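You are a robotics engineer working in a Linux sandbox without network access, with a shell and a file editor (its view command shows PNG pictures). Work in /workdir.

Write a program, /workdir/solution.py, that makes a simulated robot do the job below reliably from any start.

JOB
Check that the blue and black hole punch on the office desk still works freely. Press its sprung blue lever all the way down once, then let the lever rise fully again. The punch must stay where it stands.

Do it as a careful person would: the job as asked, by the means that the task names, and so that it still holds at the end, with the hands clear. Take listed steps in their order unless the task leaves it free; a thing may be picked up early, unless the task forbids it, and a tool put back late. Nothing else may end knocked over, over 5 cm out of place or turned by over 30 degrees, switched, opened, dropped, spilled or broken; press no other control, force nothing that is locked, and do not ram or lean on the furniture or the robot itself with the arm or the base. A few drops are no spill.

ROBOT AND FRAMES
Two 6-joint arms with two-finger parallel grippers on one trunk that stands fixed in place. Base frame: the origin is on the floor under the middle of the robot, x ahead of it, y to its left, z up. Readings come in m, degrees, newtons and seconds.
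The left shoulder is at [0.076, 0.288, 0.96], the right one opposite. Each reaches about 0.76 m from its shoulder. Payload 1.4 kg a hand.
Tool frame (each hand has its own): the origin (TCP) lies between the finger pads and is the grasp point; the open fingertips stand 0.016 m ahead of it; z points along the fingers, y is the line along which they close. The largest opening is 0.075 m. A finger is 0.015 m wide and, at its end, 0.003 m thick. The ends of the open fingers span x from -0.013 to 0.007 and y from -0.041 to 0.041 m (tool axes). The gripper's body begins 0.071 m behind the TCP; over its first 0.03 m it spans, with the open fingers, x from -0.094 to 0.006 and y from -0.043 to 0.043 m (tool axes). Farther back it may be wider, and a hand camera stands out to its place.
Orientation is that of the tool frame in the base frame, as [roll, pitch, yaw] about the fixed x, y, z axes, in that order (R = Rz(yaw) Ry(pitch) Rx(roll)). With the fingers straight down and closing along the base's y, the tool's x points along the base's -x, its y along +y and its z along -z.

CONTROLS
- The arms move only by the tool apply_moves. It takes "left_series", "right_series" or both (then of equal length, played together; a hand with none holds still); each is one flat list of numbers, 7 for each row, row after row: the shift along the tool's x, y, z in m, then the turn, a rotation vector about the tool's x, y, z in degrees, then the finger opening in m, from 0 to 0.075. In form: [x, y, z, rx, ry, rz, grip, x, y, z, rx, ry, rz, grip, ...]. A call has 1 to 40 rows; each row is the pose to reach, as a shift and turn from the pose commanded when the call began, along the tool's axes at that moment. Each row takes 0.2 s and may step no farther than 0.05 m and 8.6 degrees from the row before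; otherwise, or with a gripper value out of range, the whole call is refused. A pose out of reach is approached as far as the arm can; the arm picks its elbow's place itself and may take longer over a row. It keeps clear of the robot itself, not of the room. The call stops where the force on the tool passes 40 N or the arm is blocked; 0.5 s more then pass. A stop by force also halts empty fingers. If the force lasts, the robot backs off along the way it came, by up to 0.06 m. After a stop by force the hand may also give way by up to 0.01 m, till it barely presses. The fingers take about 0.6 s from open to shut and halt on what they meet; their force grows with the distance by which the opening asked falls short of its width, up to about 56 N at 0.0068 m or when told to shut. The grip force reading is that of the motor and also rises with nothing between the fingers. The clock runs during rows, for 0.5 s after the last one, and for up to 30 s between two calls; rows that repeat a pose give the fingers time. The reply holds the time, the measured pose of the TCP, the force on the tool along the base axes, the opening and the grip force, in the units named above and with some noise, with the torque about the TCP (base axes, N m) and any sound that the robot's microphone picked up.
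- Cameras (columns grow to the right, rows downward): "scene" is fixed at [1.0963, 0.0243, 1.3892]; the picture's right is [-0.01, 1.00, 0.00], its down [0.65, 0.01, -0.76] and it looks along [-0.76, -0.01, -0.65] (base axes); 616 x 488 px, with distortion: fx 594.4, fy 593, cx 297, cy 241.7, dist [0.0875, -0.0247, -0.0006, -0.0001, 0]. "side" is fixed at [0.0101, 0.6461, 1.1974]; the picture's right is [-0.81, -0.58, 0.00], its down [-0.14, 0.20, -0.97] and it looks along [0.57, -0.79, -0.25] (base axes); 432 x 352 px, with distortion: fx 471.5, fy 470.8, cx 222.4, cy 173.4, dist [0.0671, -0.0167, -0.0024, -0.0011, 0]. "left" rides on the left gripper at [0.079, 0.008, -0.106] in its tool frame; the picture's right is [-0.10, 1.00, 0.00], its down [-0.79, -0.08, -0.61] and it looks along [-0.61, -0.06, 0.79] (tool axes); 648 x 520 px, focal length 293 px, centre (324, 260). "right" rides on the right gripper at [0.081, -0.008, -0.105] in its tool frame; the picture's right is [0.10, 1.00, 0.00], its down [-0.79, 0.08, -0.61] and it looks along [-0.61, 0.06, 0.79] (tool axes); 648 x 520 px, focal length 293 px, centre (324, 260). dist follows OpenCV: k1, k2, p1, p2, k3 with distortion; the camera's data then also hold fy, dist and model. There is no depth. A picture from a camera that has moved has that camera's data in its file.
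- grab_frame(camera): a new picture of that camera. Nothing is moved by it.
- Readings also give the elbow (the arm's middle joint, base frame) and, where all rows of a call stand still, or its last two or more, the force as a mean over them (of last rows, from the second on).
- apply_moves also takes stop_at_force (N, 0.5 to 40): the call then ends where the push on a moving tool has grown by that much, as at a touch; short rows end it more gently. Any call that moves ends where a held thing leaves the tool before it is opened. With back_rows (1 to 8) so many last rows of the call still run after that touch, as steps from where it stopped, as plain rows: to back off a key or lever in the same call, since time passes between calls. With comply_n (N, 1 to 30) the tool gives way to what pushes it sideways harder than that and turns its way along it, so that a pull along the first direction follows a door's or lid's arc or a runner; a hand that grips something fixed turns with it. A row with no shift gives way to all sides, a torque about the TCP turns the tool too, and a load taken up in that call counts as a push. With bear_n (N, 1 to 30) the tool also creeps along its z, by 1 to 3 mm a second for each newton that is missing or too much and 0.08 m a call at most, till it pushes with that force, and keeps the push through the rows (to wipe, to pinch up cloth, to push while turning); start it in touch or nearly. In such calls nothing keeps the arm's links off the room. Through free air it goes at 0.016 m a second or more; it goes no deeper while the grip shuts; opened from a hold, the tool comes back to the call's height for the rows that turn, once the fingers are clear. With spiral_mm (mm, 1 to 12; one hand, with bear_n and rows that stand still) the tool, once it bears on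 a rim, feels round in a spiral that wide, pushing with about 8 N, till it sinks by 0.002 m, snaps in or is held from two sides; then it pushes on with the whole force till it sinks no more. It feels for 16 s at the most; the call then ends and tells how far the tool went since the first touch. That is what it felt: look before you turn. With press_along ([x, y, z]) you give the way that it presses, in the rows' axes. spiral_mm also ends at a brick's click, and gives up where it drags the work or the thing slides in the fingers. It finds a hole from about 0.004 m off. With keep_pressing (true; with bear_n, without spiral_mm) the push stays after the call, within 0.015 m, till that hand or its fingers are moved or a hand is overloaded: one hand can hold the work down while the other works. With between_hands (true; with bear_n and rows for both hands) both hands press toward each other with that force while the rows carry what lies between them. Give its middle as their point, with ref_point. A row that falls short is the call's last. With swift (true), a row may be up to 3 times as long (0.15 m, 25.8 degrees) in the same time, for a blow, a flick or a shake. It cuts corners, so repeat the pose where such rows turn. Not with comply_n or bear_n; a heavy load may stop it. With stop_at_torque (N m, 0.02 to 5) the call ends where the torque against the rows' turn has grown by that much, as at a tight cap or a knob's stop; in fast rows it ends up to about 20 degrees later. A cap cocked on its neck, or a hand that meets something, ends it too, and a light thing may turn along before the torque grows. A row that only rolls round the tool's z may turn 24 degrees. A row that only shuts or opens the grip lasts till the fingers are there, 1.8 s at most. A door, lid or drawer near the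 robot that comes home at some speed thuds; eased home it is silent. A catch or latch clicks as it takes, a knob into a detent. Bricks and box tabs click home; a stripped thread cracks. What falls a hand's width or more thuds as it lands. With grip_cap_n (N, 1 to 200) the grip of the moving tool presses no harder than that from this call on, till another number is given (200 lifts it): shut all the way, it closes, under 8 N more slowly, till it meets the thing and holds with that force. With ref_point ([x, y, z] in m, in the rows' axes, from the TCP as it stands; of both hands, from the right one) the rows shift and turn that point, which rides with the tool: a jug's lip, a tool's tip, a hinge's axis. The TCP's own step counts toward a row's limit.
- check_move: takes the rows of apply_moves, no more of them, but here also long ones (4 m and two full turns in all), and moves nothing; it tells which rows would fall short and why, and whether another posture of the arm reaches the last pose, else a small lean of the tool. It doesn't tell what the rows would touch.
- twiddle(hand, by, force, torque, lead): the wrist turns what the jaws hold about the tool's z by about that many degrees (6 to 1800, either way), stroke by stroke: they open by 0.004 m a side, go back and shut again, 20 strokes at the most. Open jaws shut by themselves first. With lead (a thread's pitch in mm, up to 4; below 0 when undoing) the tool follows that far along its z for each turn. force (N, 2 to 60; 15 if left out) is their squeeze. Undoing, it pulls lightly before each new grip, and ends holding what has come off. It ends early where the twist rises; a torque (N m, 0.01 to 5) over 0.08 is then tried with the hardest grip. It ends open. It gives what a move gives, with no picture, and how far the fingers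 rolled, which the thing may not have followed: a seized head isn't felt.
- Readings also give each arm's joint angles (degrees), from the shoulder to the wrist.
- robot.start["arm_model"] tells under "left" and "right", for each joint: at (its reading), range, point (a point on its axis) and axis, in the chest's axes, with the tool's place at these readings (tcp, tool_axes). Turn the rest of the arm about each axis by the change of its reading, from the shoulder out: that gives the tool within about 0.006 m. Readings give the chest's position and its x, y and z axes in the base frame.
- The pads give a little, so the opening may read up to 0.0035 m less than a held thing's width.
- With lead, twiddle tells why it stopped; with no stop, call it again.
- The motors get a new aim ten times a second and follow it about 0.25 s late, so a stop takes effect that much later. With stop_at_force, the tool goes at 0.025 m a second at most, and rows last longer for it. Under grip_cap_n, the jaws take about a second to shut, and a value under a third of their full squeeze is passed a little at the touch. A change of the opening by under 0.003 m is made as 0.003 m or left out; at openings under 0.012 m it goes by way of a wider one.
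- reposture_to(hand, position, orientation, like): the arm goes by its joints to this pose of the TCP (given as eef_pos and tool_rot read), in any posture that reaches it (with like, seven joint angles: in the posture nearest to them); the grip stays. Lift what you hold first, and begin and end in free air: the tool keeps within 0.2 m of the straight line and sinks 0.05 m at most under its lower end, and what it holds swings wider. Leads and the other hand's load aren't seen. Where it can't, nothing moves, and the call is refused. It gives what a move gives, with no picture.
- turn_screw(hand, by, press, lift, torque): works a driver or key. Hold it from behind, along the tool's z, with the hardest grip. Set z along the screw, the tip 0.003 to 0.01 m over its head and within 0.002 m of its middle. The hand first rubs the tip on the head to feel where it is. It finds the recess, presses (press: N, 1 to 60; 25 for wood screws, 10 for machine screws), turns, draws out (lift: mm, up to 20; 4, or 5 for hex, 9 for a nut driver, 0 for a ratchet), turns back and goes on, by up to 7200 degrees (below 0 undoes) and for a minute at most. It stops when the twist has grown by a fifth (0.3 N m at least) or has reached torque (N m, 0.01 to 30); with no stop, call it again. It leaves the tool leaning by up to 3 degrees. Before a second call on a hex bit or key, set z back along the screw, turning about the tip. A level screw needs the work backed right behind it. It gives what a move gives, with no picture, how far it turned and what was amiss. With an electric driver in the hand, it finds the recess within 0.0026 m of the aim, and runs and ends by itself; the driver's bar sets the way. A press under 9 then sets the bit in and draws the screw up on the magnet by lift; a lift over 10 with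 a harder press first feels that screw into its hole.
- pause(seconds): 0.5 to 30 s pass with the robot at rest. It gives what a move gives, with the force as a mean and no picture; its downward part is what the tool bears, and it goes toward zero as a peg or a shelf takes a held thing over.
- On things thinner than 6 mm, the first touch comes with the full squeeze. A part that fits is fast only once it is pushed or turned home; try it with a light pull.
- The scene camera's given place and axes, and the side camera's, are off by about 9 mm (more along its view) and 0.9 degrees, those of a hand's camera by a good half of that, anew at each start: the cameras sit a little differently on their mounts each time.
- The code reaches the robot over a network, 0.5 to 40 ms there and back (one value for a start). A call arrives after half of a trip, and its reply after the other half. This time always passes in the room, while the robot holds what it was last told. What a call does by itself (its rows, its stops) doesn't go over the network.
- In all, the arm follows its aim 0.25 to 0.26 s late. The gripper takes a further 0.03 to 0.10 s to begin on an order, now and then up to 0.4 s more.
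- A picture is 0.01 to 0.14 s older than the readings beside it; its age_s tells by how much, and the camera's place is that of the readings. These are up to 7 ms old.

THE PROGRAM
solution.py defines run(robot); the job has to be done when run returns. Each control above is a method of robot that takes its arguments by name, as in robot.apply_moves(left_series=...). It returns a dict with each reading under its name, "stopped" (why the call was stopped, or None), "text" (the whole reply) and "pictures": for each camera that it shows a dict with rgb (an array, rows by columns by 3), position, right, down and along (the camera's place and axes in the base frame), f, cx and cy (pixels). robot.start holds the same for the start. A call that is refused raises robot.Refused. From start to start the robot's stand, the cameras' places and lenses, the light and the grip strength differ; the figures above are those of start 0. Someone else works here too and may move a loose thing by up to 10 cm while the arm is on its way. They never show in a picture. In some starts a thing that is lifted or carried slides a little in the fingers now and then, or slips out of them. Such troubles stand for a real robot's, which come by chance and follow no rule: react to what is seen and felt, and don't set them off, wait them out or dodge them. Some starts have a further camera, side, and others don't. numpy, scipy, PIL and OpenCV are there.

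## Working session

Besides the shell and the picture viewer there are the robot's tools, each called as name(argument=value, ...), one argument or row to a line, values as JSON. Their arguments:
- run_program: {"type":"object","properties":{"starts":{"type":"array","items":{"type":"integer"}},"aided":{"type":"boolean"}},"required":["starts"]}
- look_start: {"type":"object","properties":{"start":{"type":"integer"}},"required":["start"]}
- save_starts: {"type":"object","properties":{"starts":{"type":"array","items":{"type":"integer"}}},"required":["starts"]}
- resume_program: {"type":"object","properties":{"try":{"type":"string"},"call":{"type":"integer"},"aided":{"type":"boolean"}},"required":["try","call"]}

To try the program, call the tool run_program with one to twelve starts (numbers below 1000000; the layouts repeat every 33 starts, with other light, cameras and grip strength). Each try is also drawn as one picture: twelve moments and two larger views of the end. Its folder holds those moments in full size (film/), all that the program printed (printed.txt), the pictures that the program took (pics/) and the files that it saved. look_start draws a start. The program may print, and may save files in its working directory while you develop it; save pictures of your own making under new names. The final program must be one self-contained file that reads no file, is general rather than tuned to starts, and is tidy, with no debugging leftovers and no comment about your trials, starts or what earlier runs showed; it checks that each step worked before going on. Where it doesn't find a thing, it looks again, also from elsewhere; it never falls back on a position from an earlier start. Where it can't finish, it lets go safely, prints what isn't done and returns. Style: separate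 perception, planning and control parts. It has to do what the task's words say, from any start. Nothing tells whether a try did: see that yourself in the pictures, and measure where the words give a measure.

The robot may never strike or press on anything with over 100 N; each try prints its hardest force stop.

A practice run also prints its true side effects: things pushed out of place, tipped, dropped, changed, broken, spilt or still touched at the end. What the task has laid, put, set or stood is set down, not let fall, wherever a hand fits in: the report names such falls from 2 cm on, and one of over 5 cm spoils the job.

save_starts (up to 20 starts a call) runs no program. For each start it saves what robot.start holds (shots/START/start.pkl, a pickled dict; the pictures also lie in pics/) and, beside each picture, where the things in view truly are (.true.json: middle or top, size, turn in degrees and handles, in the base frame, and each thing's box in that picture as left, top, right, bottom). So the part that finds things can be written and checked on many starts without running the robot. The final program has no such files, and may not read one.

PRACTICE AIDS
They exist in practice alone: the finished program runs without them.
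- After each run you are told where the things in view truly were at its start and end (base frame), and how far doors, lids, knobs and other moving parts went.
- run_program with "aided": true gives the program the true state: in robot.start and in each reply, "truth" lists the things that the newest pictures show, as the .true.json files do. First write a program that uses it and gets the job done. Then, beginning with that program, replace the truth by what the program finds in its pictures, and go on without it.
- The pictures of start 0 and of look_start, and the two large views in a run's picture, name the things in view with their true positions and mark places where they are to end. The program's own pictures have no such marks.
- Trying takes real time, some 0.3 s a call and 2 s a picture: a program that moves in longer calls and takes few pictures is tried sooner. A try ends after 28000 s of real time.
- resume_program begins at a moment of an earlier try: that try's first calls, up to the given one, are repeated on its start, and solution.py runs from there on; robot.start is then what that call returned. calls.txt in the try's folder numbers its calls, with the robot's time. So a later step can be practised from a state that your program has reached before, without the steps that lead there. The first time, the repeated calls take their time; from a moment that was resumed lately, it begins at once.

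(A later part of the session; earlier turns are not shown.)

```bash
cd /workdir; sed -i 's/^    print(i,vis.*$//; s/for x in j\[.things.\]:/for x in [x for x in j["things"] if "box" in x and "punch" in x["name"]]:/' sheet.py; python3 sheet.py; grep -h '"hole punch"' shots/7/pics/*.true.json | python3 -c "
import sys,json,re
t=sys.stdin.read()
for m in re.finditer(r'\{\"name\": \"hole punch\".*?\}',t): print(m.group(0))"
```

```text
{"name": "hole punch", "centre": [0.682, 0.018, 0.769], "size": [0.115, 0.105, 0.038], "yaw": -45.0, "tilt": 0, "foot_top_z": [0.75, 0.788], "box": [266, 306, 341, 365]}
{"name": "hole punch", "centre": [0.682, 0.018, 0.769], "size": [0.115, 0.105, 0.038], "yaw": -45.0, "tilt": 0, "foot_top_z": [0.75, 0.788], "box": [368, 351, 401, 405]}
{"name": "hole punch", "centre": [0.682, 0.018, 0.769], "size": [0.115, 0.105, 0.038], "yaw": -45.0, "tilt": 0, "foot_top_z": [0.75, 0.788], "box": [320, 428, 468, 494]}
{"name": "hole punch", "centre": [0.682, 0.018, 0.769], "size": [0.115, 0.105, 0.038], "yaw": -45.0, "tilt": 0, "foot_top_z": [0.75, 0.788], "box": [293, 241, 351, 284]}
```

View /workdir/pics/sheet_scene_0.png

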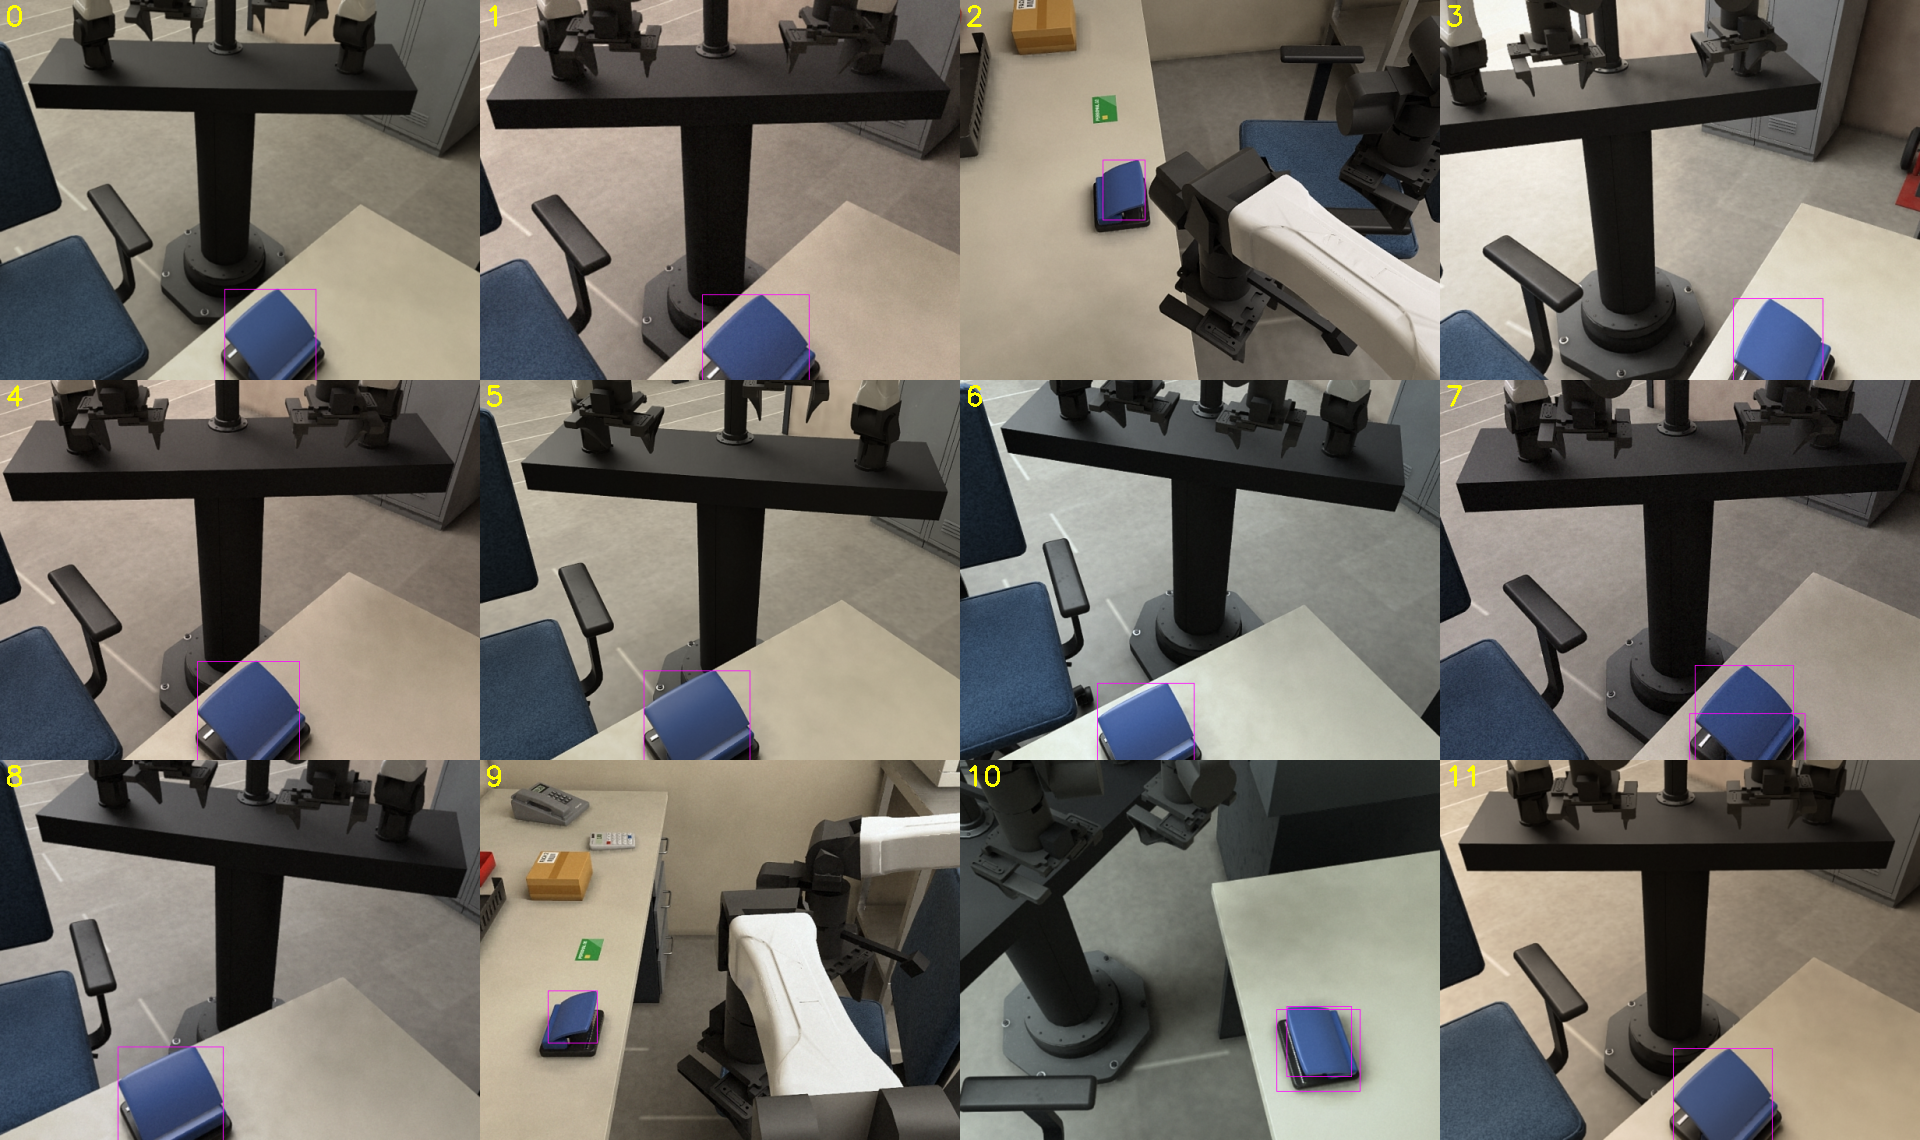

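View /workdir/pics/sheet_scene_1.png

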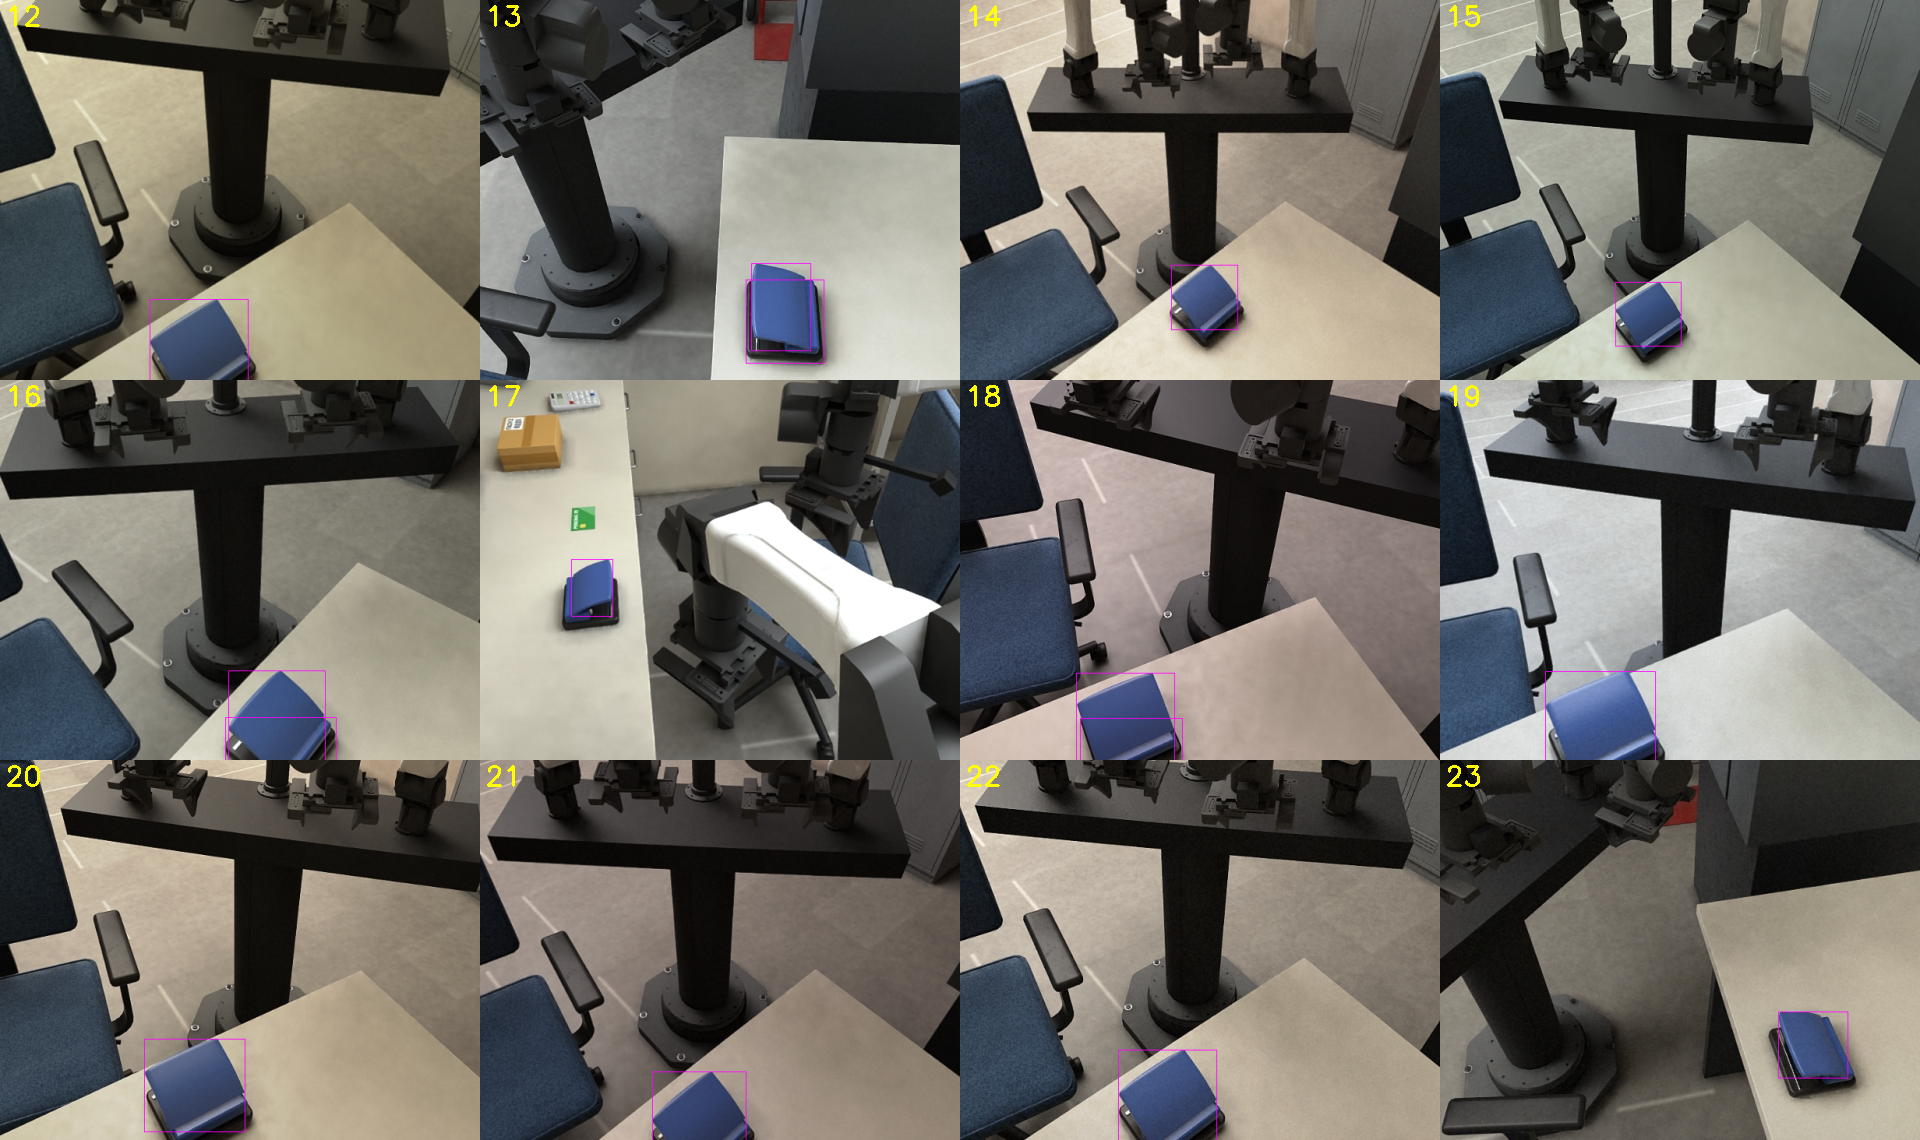

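View /workdir/pics/sheet_scene_2.png

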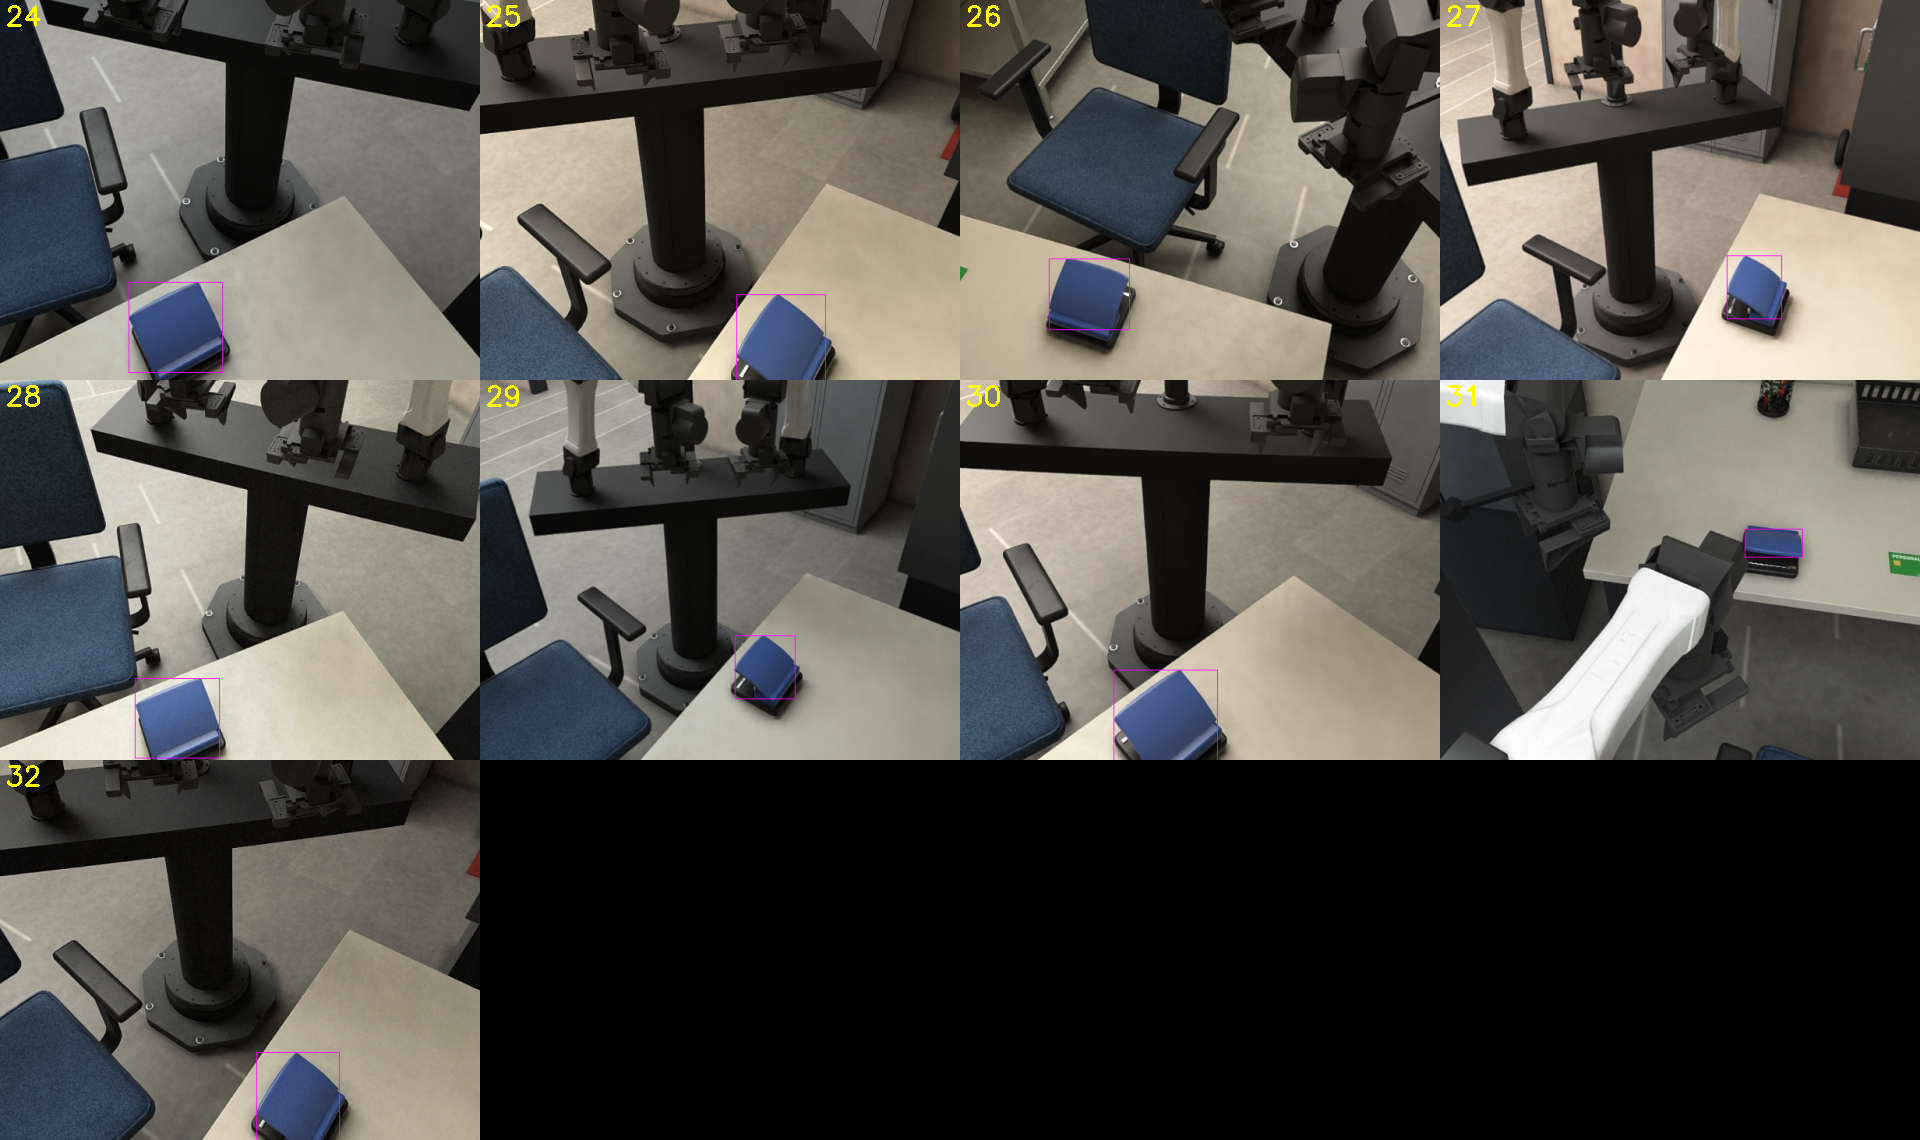

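View /workdir/pics/sheet_side_0.png

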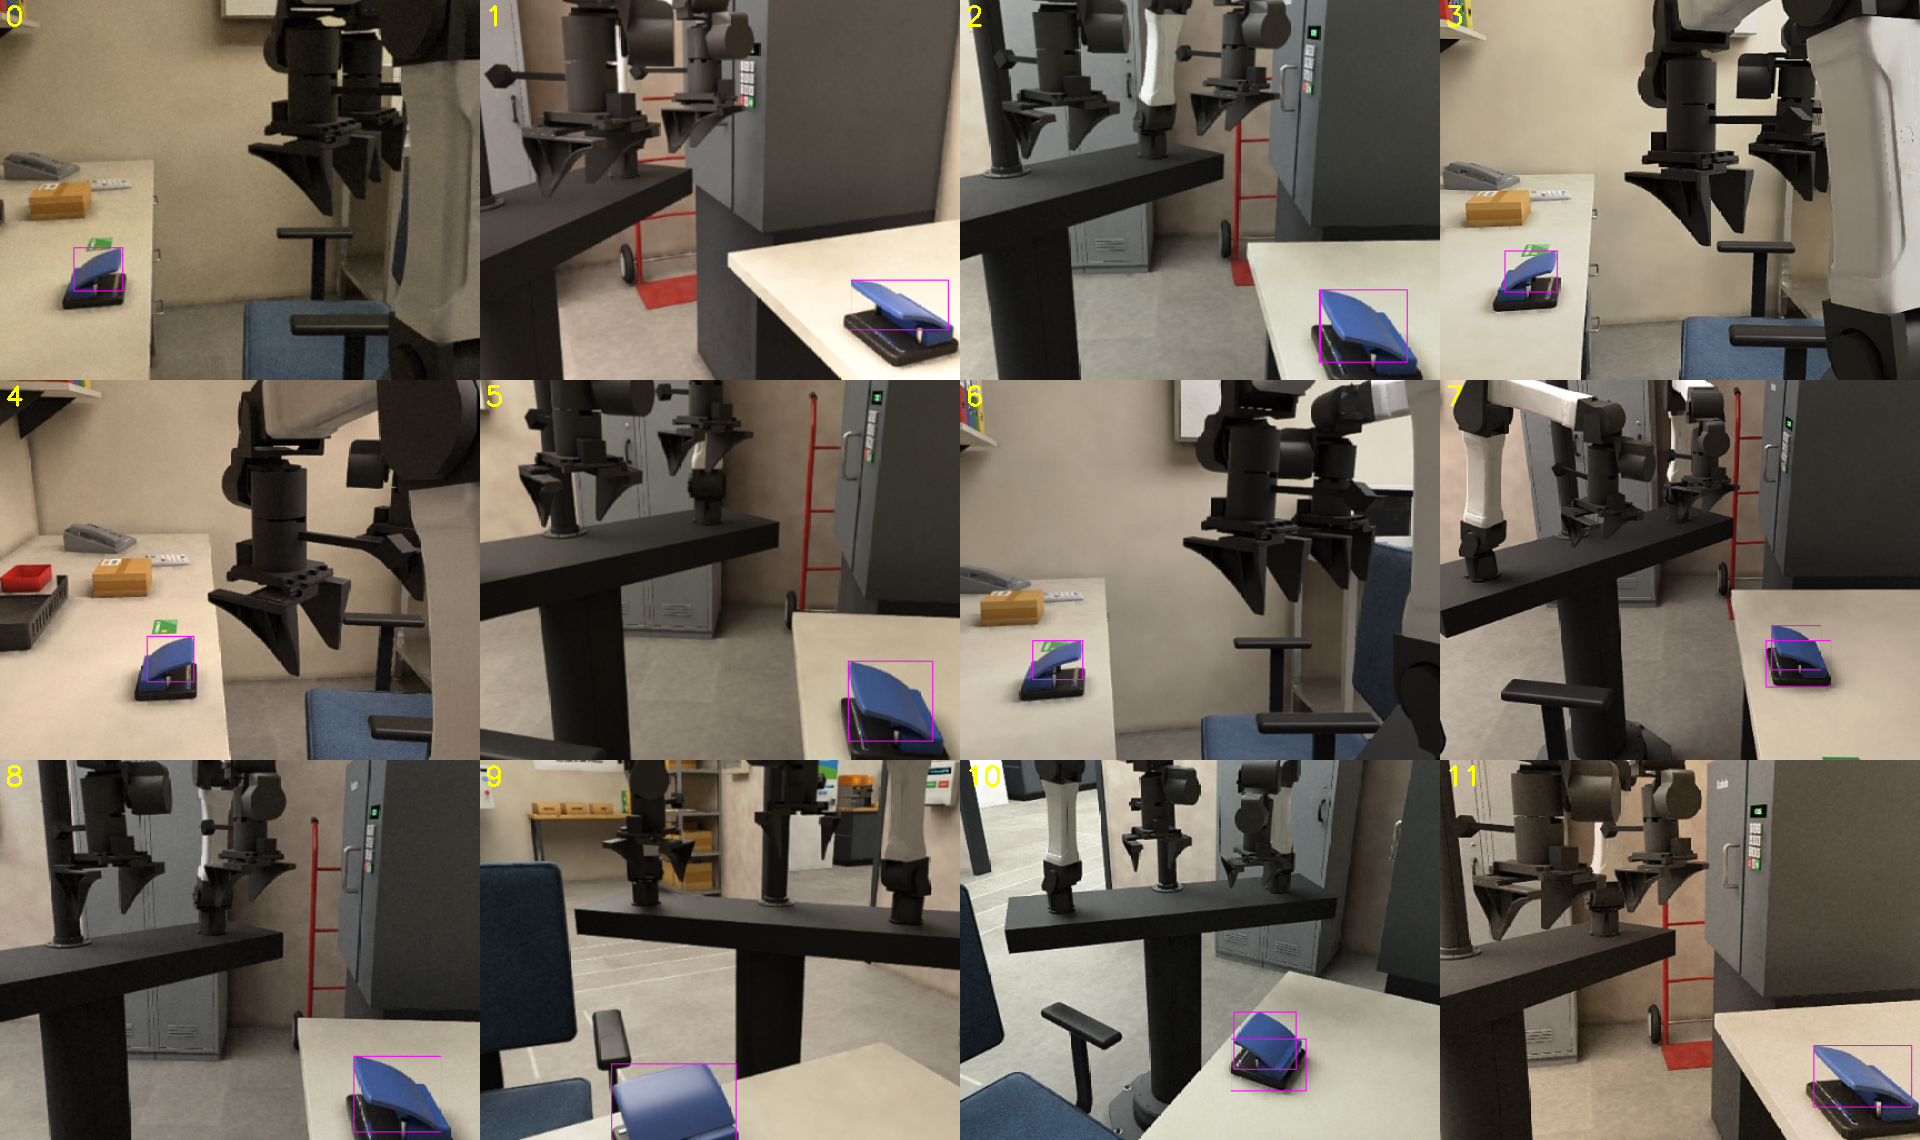

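```bash
cd /workdir; cat > crops.py <<'E'
import pickle, json, cv2, numpy as np
tiles=[]
for i,cam in [(2,'scene'),(9,'scene'),(10,'scene'),(13,'scene'),(26,'scene'),(27,'scene'),(0,'side'),(1,'side'),(4,'side'),(7,'side'),(23,'scene'),(29,'scene')]:
    s=pickle.load(open(f'shots/{i}/start.pkl','rb'))
    im=s['pictures'][cam]['rgb'][:,:,::-1].copy()
    b=[x for x in json.load(open(f'shots/{i}/pics/000_{cam}.true.json'))['things'] if x['name']=='hole punch lever'][0]['box']
    cx,cy=(b[0]+b[2])//2,(b[1]+b[3])//2+8; r=int(max(b[2]-b[0],b[3]-b[1])*0.85)
    im=cv2.copyMakeBorder(im,200,200,200,200,0)
    c=im[cy-r+200:cy+r+200,cx-r+200:cx+r+200]
    c=(255*(c/255.)**0.7).astype(np.uint8)
    tiles.append(cv2.resize(c,(400,400),interpolation=cv2.INTER_CUBIC))
cv2.imwrite('pics/crops.png',np.vstack([np.hstack(tiles[r*4:r*4+4]) for r in range(3)]))
for i in range(33):
    s=pickle.load(open(f'shots/{i}/start.pkl','rb'))
    print(i,s['left_eef_pos'],s['left_tool_rot'],s['right_eef_pos'],s['right_tool_rot'],np.round(s['pictures']['side']['position'],2), s['chest position'])
E
python3 crops.py
```

```text
0 [0.2449, 0.1184, 1.0333] [-179.4, 0.0, 179.8] [0.2664, -0.0781, 1.0281] [179.1, 1.5, 180.0] [0.01 0.65 1.2 ] [0.0, -0.0001, 0.9601]
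1 [0.2985, 0.1424, 0.983] [179.9, -0.8, 179.7] [0.2947, -0.1578, 0.9829] [179.5, 0.1, 179.9] [ 0.72 -0.65  1.15] [-0.0, -0.0, 0.9601]
2 [0.3386, 0.2023, 0.9838] [-179.6, 0.0, 180.0] [0.2606, -0.0779, 0.9836] [179.3, 0.0, -179.8] [ 0.95 -0.49  1.15] [0.0001, 0.0001, 0.96]
3 [0.2981, 0.1511, 0.9839] [-179.4, 0.3, -179.9] [0.3084, -0.1294, 0.9832] [-179.8, 0.4, -179.8] [0.   0.65 1.15] [0.0001, -0.0001, 0.96]
4 [0.3002, 0.1428, 0.9835] [-179.5, -0.1, 179.9] [0.2943, -0.1558, 0.9833] [179.7, -0.1, -179.9] [0.03 0.59 1.22] [0.0001, 0.0, 0.96]
5 [0.2483, 0.1118, 1.0277] [-179.6, 0.0, 179.9] [0.3106, -0.1323, 0.9875] [179.4, 1.3, -179.9] [ 1.   -0.43  1.15] [0.0001, 0.0, 0.9598]
6 [0.2904, 0.1626, 0.9821] [179.2, -0.5, 179.7] [0.2657, -0.0625, 0.9835] [-179.9, 0.3, -179.8] [0.03 0.68 1.1 ] [-0.0, -0.0001, 0.96]
7 [0.3103, 0.1225, 0.9822] [179.1, -0.5, -179.8] [0.2926, -0.1605, 0.9832] [179.4, 0.2, -179.9] [ 1.15 -0.73  1.34] [-0.0, -0.0, 0.9599]
8 [0.2896, 0.1673, 0.9833] [179.8, 0.4, 179.9] [0.2604, -0.0812, 0.9832] [-179.6, -0.1, -179.9] [ 1.   -0.44  1.1 ] [0.0002, 0.0, 0.9599]
9 [0.2473, 0.1139, 1.0231] [-179.7, -0.2, 179.9] [0.312, -0.1228, 0.9836] [180.0, 0.6, 180.0] [1.17 0.29 1.13] [0.0002, 0.0, 0.9599]
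10 [0.3166, 0.1033, 0.9841] [-179.5, 0.0, 179.9] [0.2517, -0.1022, 1.0226] [180.0, -0.4, 179.9] [ 1.39 -0.31  1.35] [-0.0001, 0.0, 0.9599]
11 [0.3057, 0.1365, 0.9833] [179.7, 0.5, 179.9] [0.311, -0.1232, 0.9835] [-179.9, 0.4, -179.8] [ 0.87 -0.57  1.13] [0.0001, -0.0001, 0.96]
12 [0.2962, 0.1564, 0.9838] [180.0, 0.6, 180.0] [0.2673, -0.0645, 0.9873] [179.1, 1.0, -179.7] [ 0.87 -0.55  1.2 ] [-0.0, 0.0001, 0.9601]
13 [0.3144, 0.1085, 0.9839] [-179.4, 0.0, 179.8] [0.3164, -0.1085, 0.984] [179.9, 0.5, -179.7] [ 1.42 -0.09  1.39] [-0.0, -0.0, 0.9599]
14 [0.2506, 0.1047, 1.0315] [-179.5, -0.2, 179.8] [0.2595, -0.0792, 0.9832] [179.9, -0.4, -179.8] [ 1.07 -0.29  1.22] [-0.0, -0.0001, 0.9599]
15 [0.2801, 0.1816, 1.0286] [-179.9, -0.2, -179.9] [0.2569, -0.0933, 1.0239] [-180.0, 0.2, -179.8] [ 1.07 -0.38  1.11] [-0.0, 0.0, 0.96]
16 [0.3094, 0.1221, 0.9838] [-179.5, 0.0, -180.0] [0.3021, -0.1396, 0.9834] [179.6, 0.0, -179.8] [ 0.81 -0.6   1.15] [0.0002, -0.0001, 0.9601]
17 [0.2894, 0.1661, 0.9832] [-179.7, 0.0, 180.0] [0.3013, -0.1396, 1.0154] [179.5, -0.2, -179.8] [ 1.14 -0.17  1.12] [-0.0001, 0.0, 0.96]
18 [0.3093, 0.1222, 0.9836] [-179.5, -0.1, 179.8] [0.2963, -0.1503, 0.9832] [179.6, -0.1, -179.7] [ 0.86 -0.56  1.15] [0.0, -0.0002, 0.9602]
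19 [0.3378, 0.2035, 0.9836] [-179.7, 0.0, -179.9] [0.3062, -0.1293, 0.9834] [179.4, -0.1, -179.8] [ 1.42 -0.44  1.15] [-0.0, 0.0, 0.9599]
20 [0.3014, 0.1406, 0.9839] [-179.4, 0.1, 179.7] [0.3113, -0.1212, 0.9831] [-179.8, 0.2, -179.8] [ 1.04 -0.39  1.13] [-0.0001, 0.0, 0.9602]
21 [0.2959, 0.1512, 1.0206] [-179.5, 0.0, 179.7] [0.2608, -0.0823, 1.0122] [-179.8, 0.3, -179.8] [ 1.45 -0.33  1.22] [0.0, -0.0001, 0.9599]
22 [0.3142, 0.1154, 0.9843] [-179.3, 0.4, -180.0] [0.2628, -0.0769, 0.9835] [-179.9, 0.4, -179.8] [ 1.33 -0.48  1.39] [0.0, -0.0, 0.96]
23 [0.3043, 0.1356, 0.984] [-179.5, 0.1, 180.0] [0.2423, -0.1211, 1.0312] [-179.9, -0.7, -179.8] [1.16 0.02 1.19] [0.0002, 0.0, 0.9601]
24 [0.302, 0.1428, 0.9832] [179.7, 0.1, 179.9] [0.3127, -0.113, 0.9834] [179.7, -0.1, -179.9] [ 0.98 -0.41  1.23] [-0.0, 0.0001, 0.9598]
25 [0.3126, 0.1149, 0.984] [-179.7, 0.0, 179.9] [0.3178, -0.1013, 0.9839] [179.3, 0.2, -179.9] [ 1.36 -0.56  1.14] [0.0002, -0.0, 0.9601]
26 [0.2981, 0.1476, 0.9837] [-179.5, 0.0, 179.8] [0.2998, -0.144, 1.0104] [179.8, -0.3, -179.9] [1.17 0.02 1.14] [-0.0001, -0.0001, 0.96]
27 [0.2502, 0.11, 1.0241] [179.9, 0.3, 179.9] [0.2479, -0.1117, 1.0282] [179.4, -0.1, -179.9] [1.08 0.29 1.24] [0.0, 0.0, 0.9601]
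28 [0.3045, 0.1328, 1.016] [-179.4, -0.1, 179.9] [0.2498, -0.1059, 1.0222] [180.0, -0.4, -179.9] [ 0.91 -0.49  1.26] [0.0002, -0.0001, 0.96]
29 [0.3091, 0.1228, 0.9827] [179.3, -0.5, 179.8] [0.2628, -0.074, 0.9833] [179.9, 0.2, -179.7] [ 0.87 -0.54  1.21] [-0.0001, 0.0, 0.9601]
30 [0.3389, 0.2031, 0.983] [179.6, 0.1, 180.0] [0.2616, -0.077, 1.0058] [179.7, 0.3, -179.8] [ 0.97 -0.48  1.12] [-0.0001, 0.0001, 0.96]
31 [0.2985, 0.1499, 0.9834] [-179.7, 0.4, 179.9] [0.2987, -0.1467, 0.9831] [179.5, -0.1, -179.9] [ 1.01 -0.36  1.26] [0.0, 0.0001, 0.9599]
32 [0.3065, 0.1351, 0.9834] [179.9, 0.5, 179.9] [0.2575, -0.0863, 1.0245] [179.6, -0.2, -179.8] [ 1.22 -0.7   1.24] [0.0001, -0.0, 0.96]
```

View /workdir/pics/crops.png

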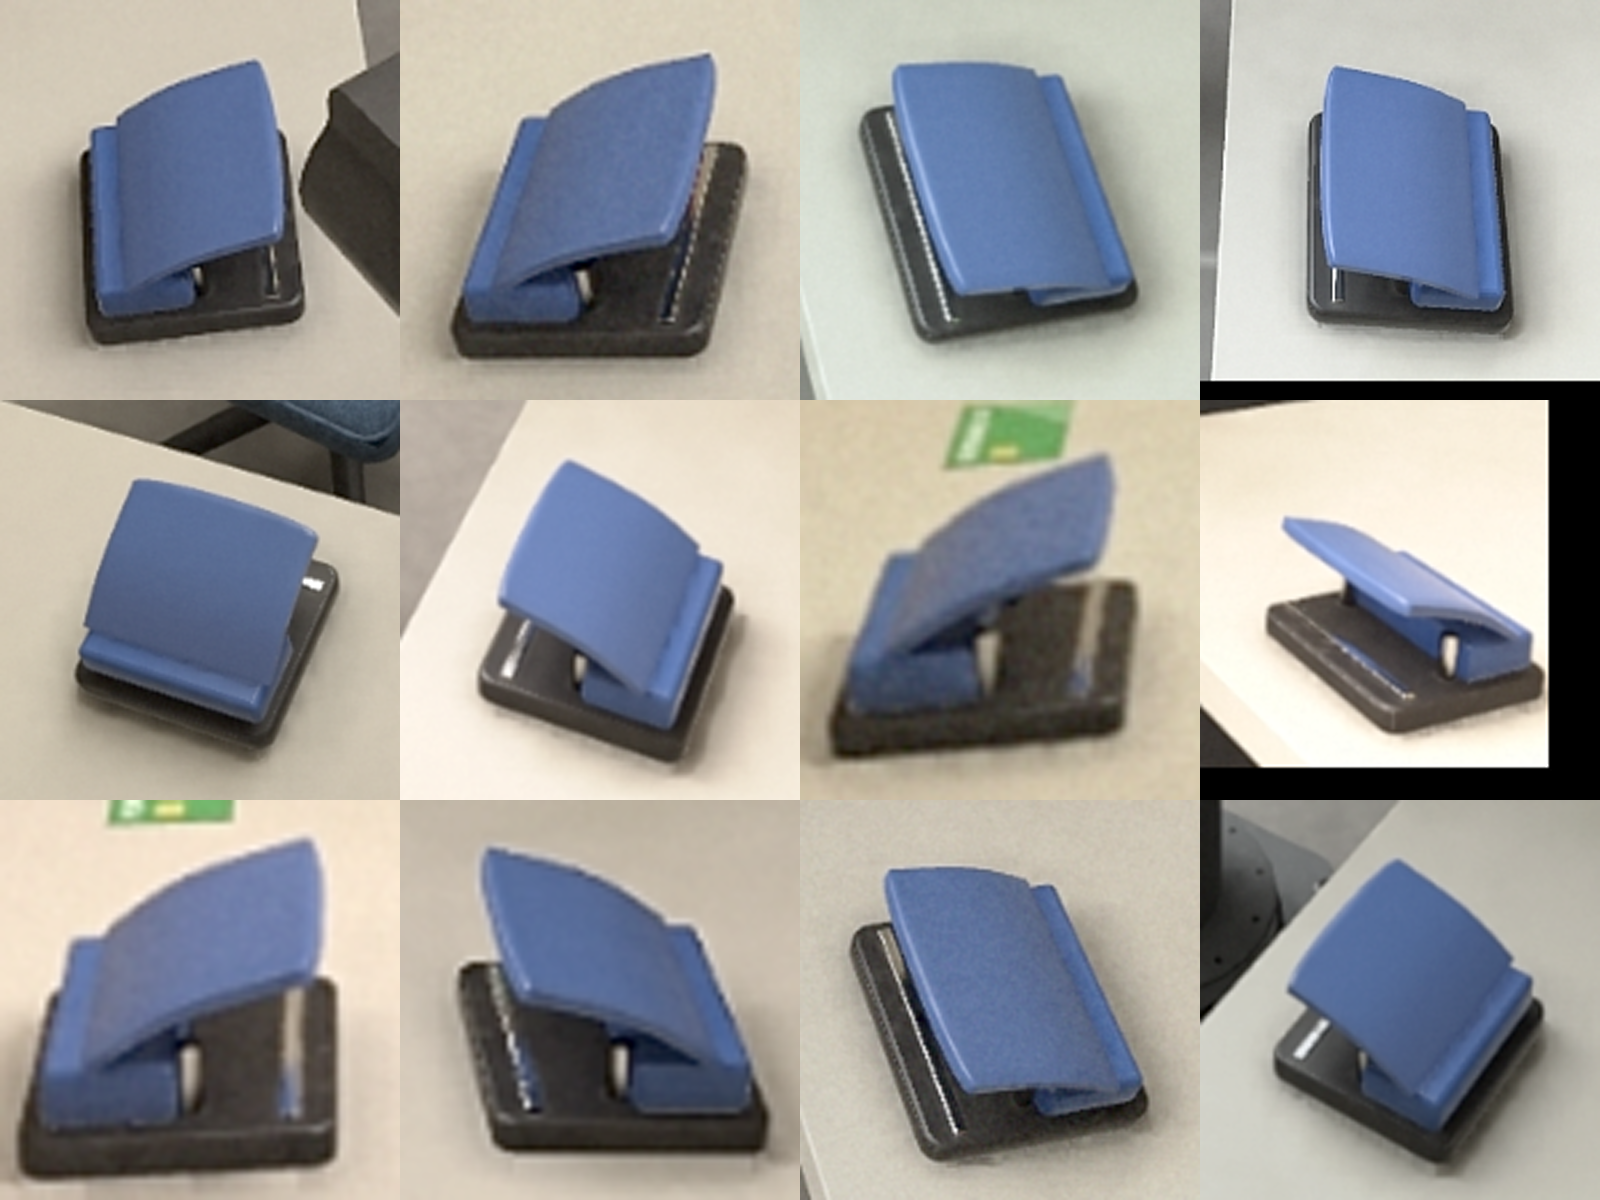

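```bash
cd /workdir; cat > kin.py <<'E'
import pickle, numpy as np
from scipy.spatial.transform import Rotation as Rot
from scipy.optimize import least_squares
s=pickle.load(open('shots/0/start.pkl','rb'))
def fk(m,q):
    R=np.eye(3); t=np.zeros(3)
    for a0,a,p,ax in zip(m['at'],q,m['point'],m['axis']):
        r=Rot.from_rotvec(np.radians(a-a0)*np.array(ax)).as_matrix()
        t=t+R@(np.array(p)-r@np.array(p)); R=R@r
    return R@np.array(m['tcp'])+t+np.array([0,0,.96]), R@np.array(m['tool_axes']).T
def frame(az,dip,roll=0):
    az,dip=np.radians([az,dip])
    z=np.array([np.cos(az)*np.cos(dip),np.sin(az)*np.cos(dip),-np.sin(dip)])
    y=np.array([-np.sin(az),np.cos(az),0]); R=np.c_[np.cross(y,z),y,z]
    return R@Rot.from_euler('z',roll,degrees=True).as_matrix()
def ik(m,p,R):
    idx=[0,1,3,4,5,6]; q=np.array(m['at'],float); rg=np.array(m['range'])[idx]
    def res(x):
        qq=q.copy(); qq[idx]=x; pp,RR=fk(m,qq)
        return np.r_[(pp-p)*1000,Rot.from_matrix(RR@R.T).as_rotvec()*200]
    r=least_squares(res,np.clip(q[idx],rg[:,0]+1,rg[:,1]-1),bounds=(rg[:,0],rg[:,1]))
    return r.x, np.linalg.norm(r.fun)
if __name__=='__main__':
  for h in ([0.727,0.062,0.822],[0.692,0.027,0.822],[0.656,-0.008,0.822]):
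    for hand,sy in (('left',.3),('right',-.3)):
        m=s['arm_model'][hand]; az=np.degrees(np.arctan2(h[1]-sy,h[0]-.06))
        for roll in (0,90):
          for dip in (20,25,30,35,40,45,50,55,60):
            R=frame(az,dip,roll); q,e=ik(m,np.array(h)-.016*R[:,2],R)
            if e<1: print(h,hand,round(az),roll,dip,np.round(q),round(e,1))
E
python3 kin.py
```

```text
[0.727, 0.062, 0.822] left -20 0 20 [ 20.  65.  67. -22.  90.  -0.] 0.0
[0.727, 0.062, 0.822] left -20 0 25 [ 20.  66.  60. -11.  90.  -0.] 0.0
[0.727, 0.062, 0.822] left -20 0 30 [20. 68. 51.  0. 90. -0.] 0.0
[0.727, 0.062, 0.822] left -20 0 35 [20. 73. 37. 14. 90. -0.] 0.0
[0.727, 0.062, 0.822] left -20 90 20 [ 24.  68.  72. -30.  94. -88.] 0.0
[0.727, 0.062, 0.822] left -20 90 25 [ 24.  67.  68. -20.  94. -88.] 0.0
[0.727, 0.062, 0.822] left -20 90 30 [ 24.  67.  64. -10.  94. -88.] 0.0
[0.727, 0.062, 0.822] left -20 90 35 [ 24.  68.  57.   0.  94. -87.] 0.0
[0.727, 0.062, 0.822] left -20 90 40 [ 24.  71.  47.  12.  93. -87.] 0.0
[0.727, 0.062, 0.822] left -20 90 45 [ 24.  77.  31.  27.  93. -87.] 0.0
[0.727, 0.062, 0.822] right 28 0 20 [28. 85. 26. -1. 90. -0.] 0.0
[0.727, 0.062, 0.822] right 28 90 20 [ 24.  83.  40. -13.  86.  89.] 0.0
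[0.727, 0.062, 0.822] right 28 90 25 [24. 84. 33. -2. 86. 88.] 0.0
[0.692, 0.027, 0.822] left -23 0 20 [ 23.  61.  76. -27.  90.  -0.] 0.0
[0.692, 0.027, 0.822] left -23 0 25 [ 23.  61.  70. -16.  90.  -0.] 0.0
[0.692, 0.027, 0.822] left -23 0 30 [23. 63. 63. -6. 90. -0.] 0.0
[0.692, 0.027, 0.822] left -23 0 35 [23. 65. 53.  6. 90. -0.] 0.0
[0.692, 0.027, 0.822] left -23 0 40 [23. 71. 39. 20. 90. -0.] 0.0
[0.692, 0.027, 0.822] left -23 90 20 [ 28.  64.  80. -34.  95. -88.] 0.0
[0.692, 0.027, 0.822] left -23 90 25 [ 28.  63.  77. -25.  94. -88.] 0.0
[0.692, 0.027, 0.822] left -23 90 30 [ 28.  62.  73. -15.  94. -88.] 0.0
[0.692, 0.027, 0.822] left -23 90 35 [ 28.  63.  68.  -5.  94. -87.] 0.0
[0.692, 0.027, 0.822] left -23 90 40 [ 28.  64.  60.   6.  94. -87.] 0.0
[0.692, 0.027, 0.822] left -23 90 45 [ 28.  67.  50.  18.  93. -87.] 0.0
[0.692, 0.027, 0.822] left -23 90 50 [ 28.  74.  33.  33.  93. -87.] 0.0
[0.692, 0.027, 0.822] right 27 0 20 [ 27.  66.  65. -21.  90.  -0.] 0.0
[0.692, 0.027, 0.822] right 27 0 25 [ 27.  67.  58. -10.  90.   0.] 0.0
[0.692, 0.027, 0.822] right 27 0 30 [27. 70. 49.  2. 90.  0.] 0.0
[0.692, 0.027, 0.822] right 27 0 35 [27. 75. 33. 16. 90.  0.] 0.0
[0.692, 0.027, 0.822] right 27 90 20 [ 23.  69.  70. -29.  86.  88.] 0.0
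[0.692, 0.027, 0.822] right 27 90 25 [ 23.  68.  67. -20.  86.  88.] 0.0
[0.692, 0.027, 0.822] right 27 90 30 [23. 68. 62. -9. 86. 88.] 0.0
[0.692, 0.027, 0.822] right 27 90 35 [23. 69. 55.  1. 86. 87.] 0.0
[0.692, 0.027, 0.822] right 27 90 40 [23. 72. 45. 14. 87. 87.] 0.0
[0.692, 0.027, 0.822] right 27 90 45 [23. 80. 25. 31. 87. 87.] 0.0
[0.656, -0.008, 0.822] left -27 0 20 [ 27.  58.  83. -30.  90.  -0.] 0.0
[0.656, -0.008, 0.822] left -27 0 25 [ 27.  57.  78. -20.  90.  -0.] 0.0
[0.656, -0.008, 0.822] left -27 0 30 [ 27.  58.  72. -10.  90.  -0.] 0.0
[0.656, -0.008, 0.822] left -27 0 35 [27. 60. 64.  1. 90. -0.] 0.0
[0.656, -0.008, 0.822] left -27 0 40 [27. 64. 53. 13. 90. -0.] 0.0
[0.656, -0.008, 0.822] left -27 0 45 [27. 71. 36. 28. 90. -0.] 0.0
[0.656, -0.008, 0.822] left -27 90 20 [ 32.  61.  87. -38.  95. -88.] 0.0
[0.656, -0.008, 0.822] left -27 90 25 [ 32.  60.  84. -29.  95. -88.] 0.0
[0.656, -0.008, 0.822] left -27 90 30 [ 32.  59.  81. -19.  94. -88.] 0.0
[0.656, -0.008, 0.822] left -27 90 35 [ 32.  59.  76.  -9.  94. -87.] 0.0
[0.656, -0.008, 0.822] left -27 90 40 [ 32.  60.  69.   1.  94. -87.] 0.0
[0.656, -0.008, 0.822] left -27 90 45 [ 32.  62.  61.  13.  93. -87.] 0.0
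[0.656, -0.008, 0.822] left -27 90 50 [ 32.  66.  49.  25.  93. -87.] 0.0
[0.656, -0.008, 0.822] left -27 90 55 [ 32.  74.  30.  41.  93. -86.] 0.0
[0.656, -0.008, 0.822] right 26 0 20 [ 26.  56.  86. -32.  90.  -0.] 0.0
[0.656, -0.008, 0.822] right 26 0 25 [ 26.  56.  81. -22.  90.   0.] 0.0
[0.656, -0.008, 0.822] right 26 0 30 [ 26.  57.  75. -11.  90.   0.] 0.0
[0.656, -0.008, 0.822] right 26 0 35 [26. 58. 67. -1. 90.  0.] 0.0
[0.656, -0.008, 0.822] right 26 0 40 [26. 62. 57. 11. 90.  0.] 0.0
[0.656, -0.008, 0.822] right 26 0 45 [26. 67. 43. 25. 90.  0.] 0.0
[0.656, -0.008, 0.822] right 26 90 20 [ 21.  60.  89. -40.  85.  88.] 0.0
[0.656, -0.008, 0.822] right 26 90 25 [ 21.  58.  87. -30.  85.  88.] 0.0
[0.656, -0.008, 0.822] right 26 90 30 [ 21.  57.  83. -21.  86.  88.] 0.0
[0.656, -0.008, 0.822] right 26 90 35 [ 21.  57.  79. -11.  86.  87.] 0.0
[0.656, -0.008, 0.822] right 26 90 40 [21. 58. 72. -0. 86. 87.] 0.0
[0.656, -0.008, 0.822] right 26 90 45 [21. 60. 65. 11. 87. 87.] 0.0
[0.656, -0.008, 0.822] right 26 90 50 [21. 63. 54. 23. 87. 86.] 0.0
[0.656, -0.008, 0.822] right 26 90 55 [22. 69. 39. 37. 87. 86.] 0.0
```

```bash
cd /workdir; cat > solution.py <<'E'
import numpy as np
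from scipy.spatial.transform import Rotation as Rot
np.set_printoptions(precision=4, suppress=True, linewidth=200)
def frame(az,dip,roll=0):
    az,dip=np.radians([az,dip])
    z=np.array([np.cos(az)*np.cos(dip),np.sin(az)*np.cos(dip),-np.sin(dip)])
    y=np.array([-np.sin(az),np.cos(az),0]); R=np.c_[np.cross(y,z),y,z]
    return R@Rot.from_euler('z',roll,degrees=True).as_matrix()
class Arm:
    def __init__(s,robot,hand):
        s.robot,s.hand=robot,hand; s.take(robot.start); s.cp,s.cR=s.p.copy(),s.R.copy(); s.grip=.075
    def take(s,r):
        s.r=r; s.p=np.array(r[s.hand+'_eef_pos']); s.R=Rot.from_euler('xyz',r[s.hand+'_tool_rot'],degrees=True).as_matrix(); s.F=np.array(r[s.hand+'_force'])
    def go(s,p,R=None,grip=None,step=.03,hold=0,**kw):
        R=s.cR if R is None else R
        if grip is not None: s.grip=grip
        d=s.cR.T@(p-s.cp); rv=Rot.from_matrix(s.cR.T@R).as_rotvec(degrees=True)
        n=int(max(1,np.ceil(np.linalg.norm(d)/step),np.ceil(np.linalg.norm(rv)/7)))
        rows=[np.r_[d*k/n,rv*k/n,s.grip] for k in list(range(1,n+1))+[n]*hold]
        s.take(s.robot.apply_moves(**{s.hand+'_series':np.concatenate(rows).tolist()},**kw))
        s.cp,s.cR=np.array(p),R
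        return s.r
def lever(r):
    return [(t['name'],t.get('now'),t['centre'],t.get('yaw')) for t in r.get('truth',[]) if 'punch' in t['name']]
def run(robot):
    t=[t for t in robot.start['truth'] if t['name']=='hole punch lever'][0]
    h=np.array(t['handles'][0]); a=Arm(robot,'left')
    az=np.degrees(np.arctan2(h[1]-.3,h[0]-.06)); R=frame(az,38,90)
    tcp=h-.016*R[:,2]
    r=a.go(tcp+[0,0,.12]-.15*np.array([R[0,2],R[1,2],0]),R,hold=2); print(r['text']); print(list(r.keys()), list(r['pictures']), lever(r))
    robot.grab_frame(camera='left')
    r=a.go(tcp+[0,0,.05],R,grip=0,hold=3); print(r['text'])
    for c in ('left','scene','side'): robot.grab_frame(camera=c)
    for k in range(40):
        r=a.go(tcp+[0,0,.035-.004*k],R,hold=2)
        g=robot.grab_frame(camera='left') if k%1==0 else r
        e=Rot.from_matrix(a.R@R.T).as_rotvec(degrees=True)
        print(k,'cmd',a.cp-tcp,'meas',a.p-tcp,'rot',e.round(1),'F',a.F,r['stopped'],lever(g), r['left_joint angles'])
        if r['stopped'] or a.F[2]>33: print(r['text']); break
    for c in ('left','scene','side'): robot.grab_frame(camera=c)
    r=a.go(tcp+[0,0,.06],R,step=.005,hold=2); print(r['text'])
    print(lever(robot.grab_frame(camera='left')))
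E
```

```text
(no output)
```

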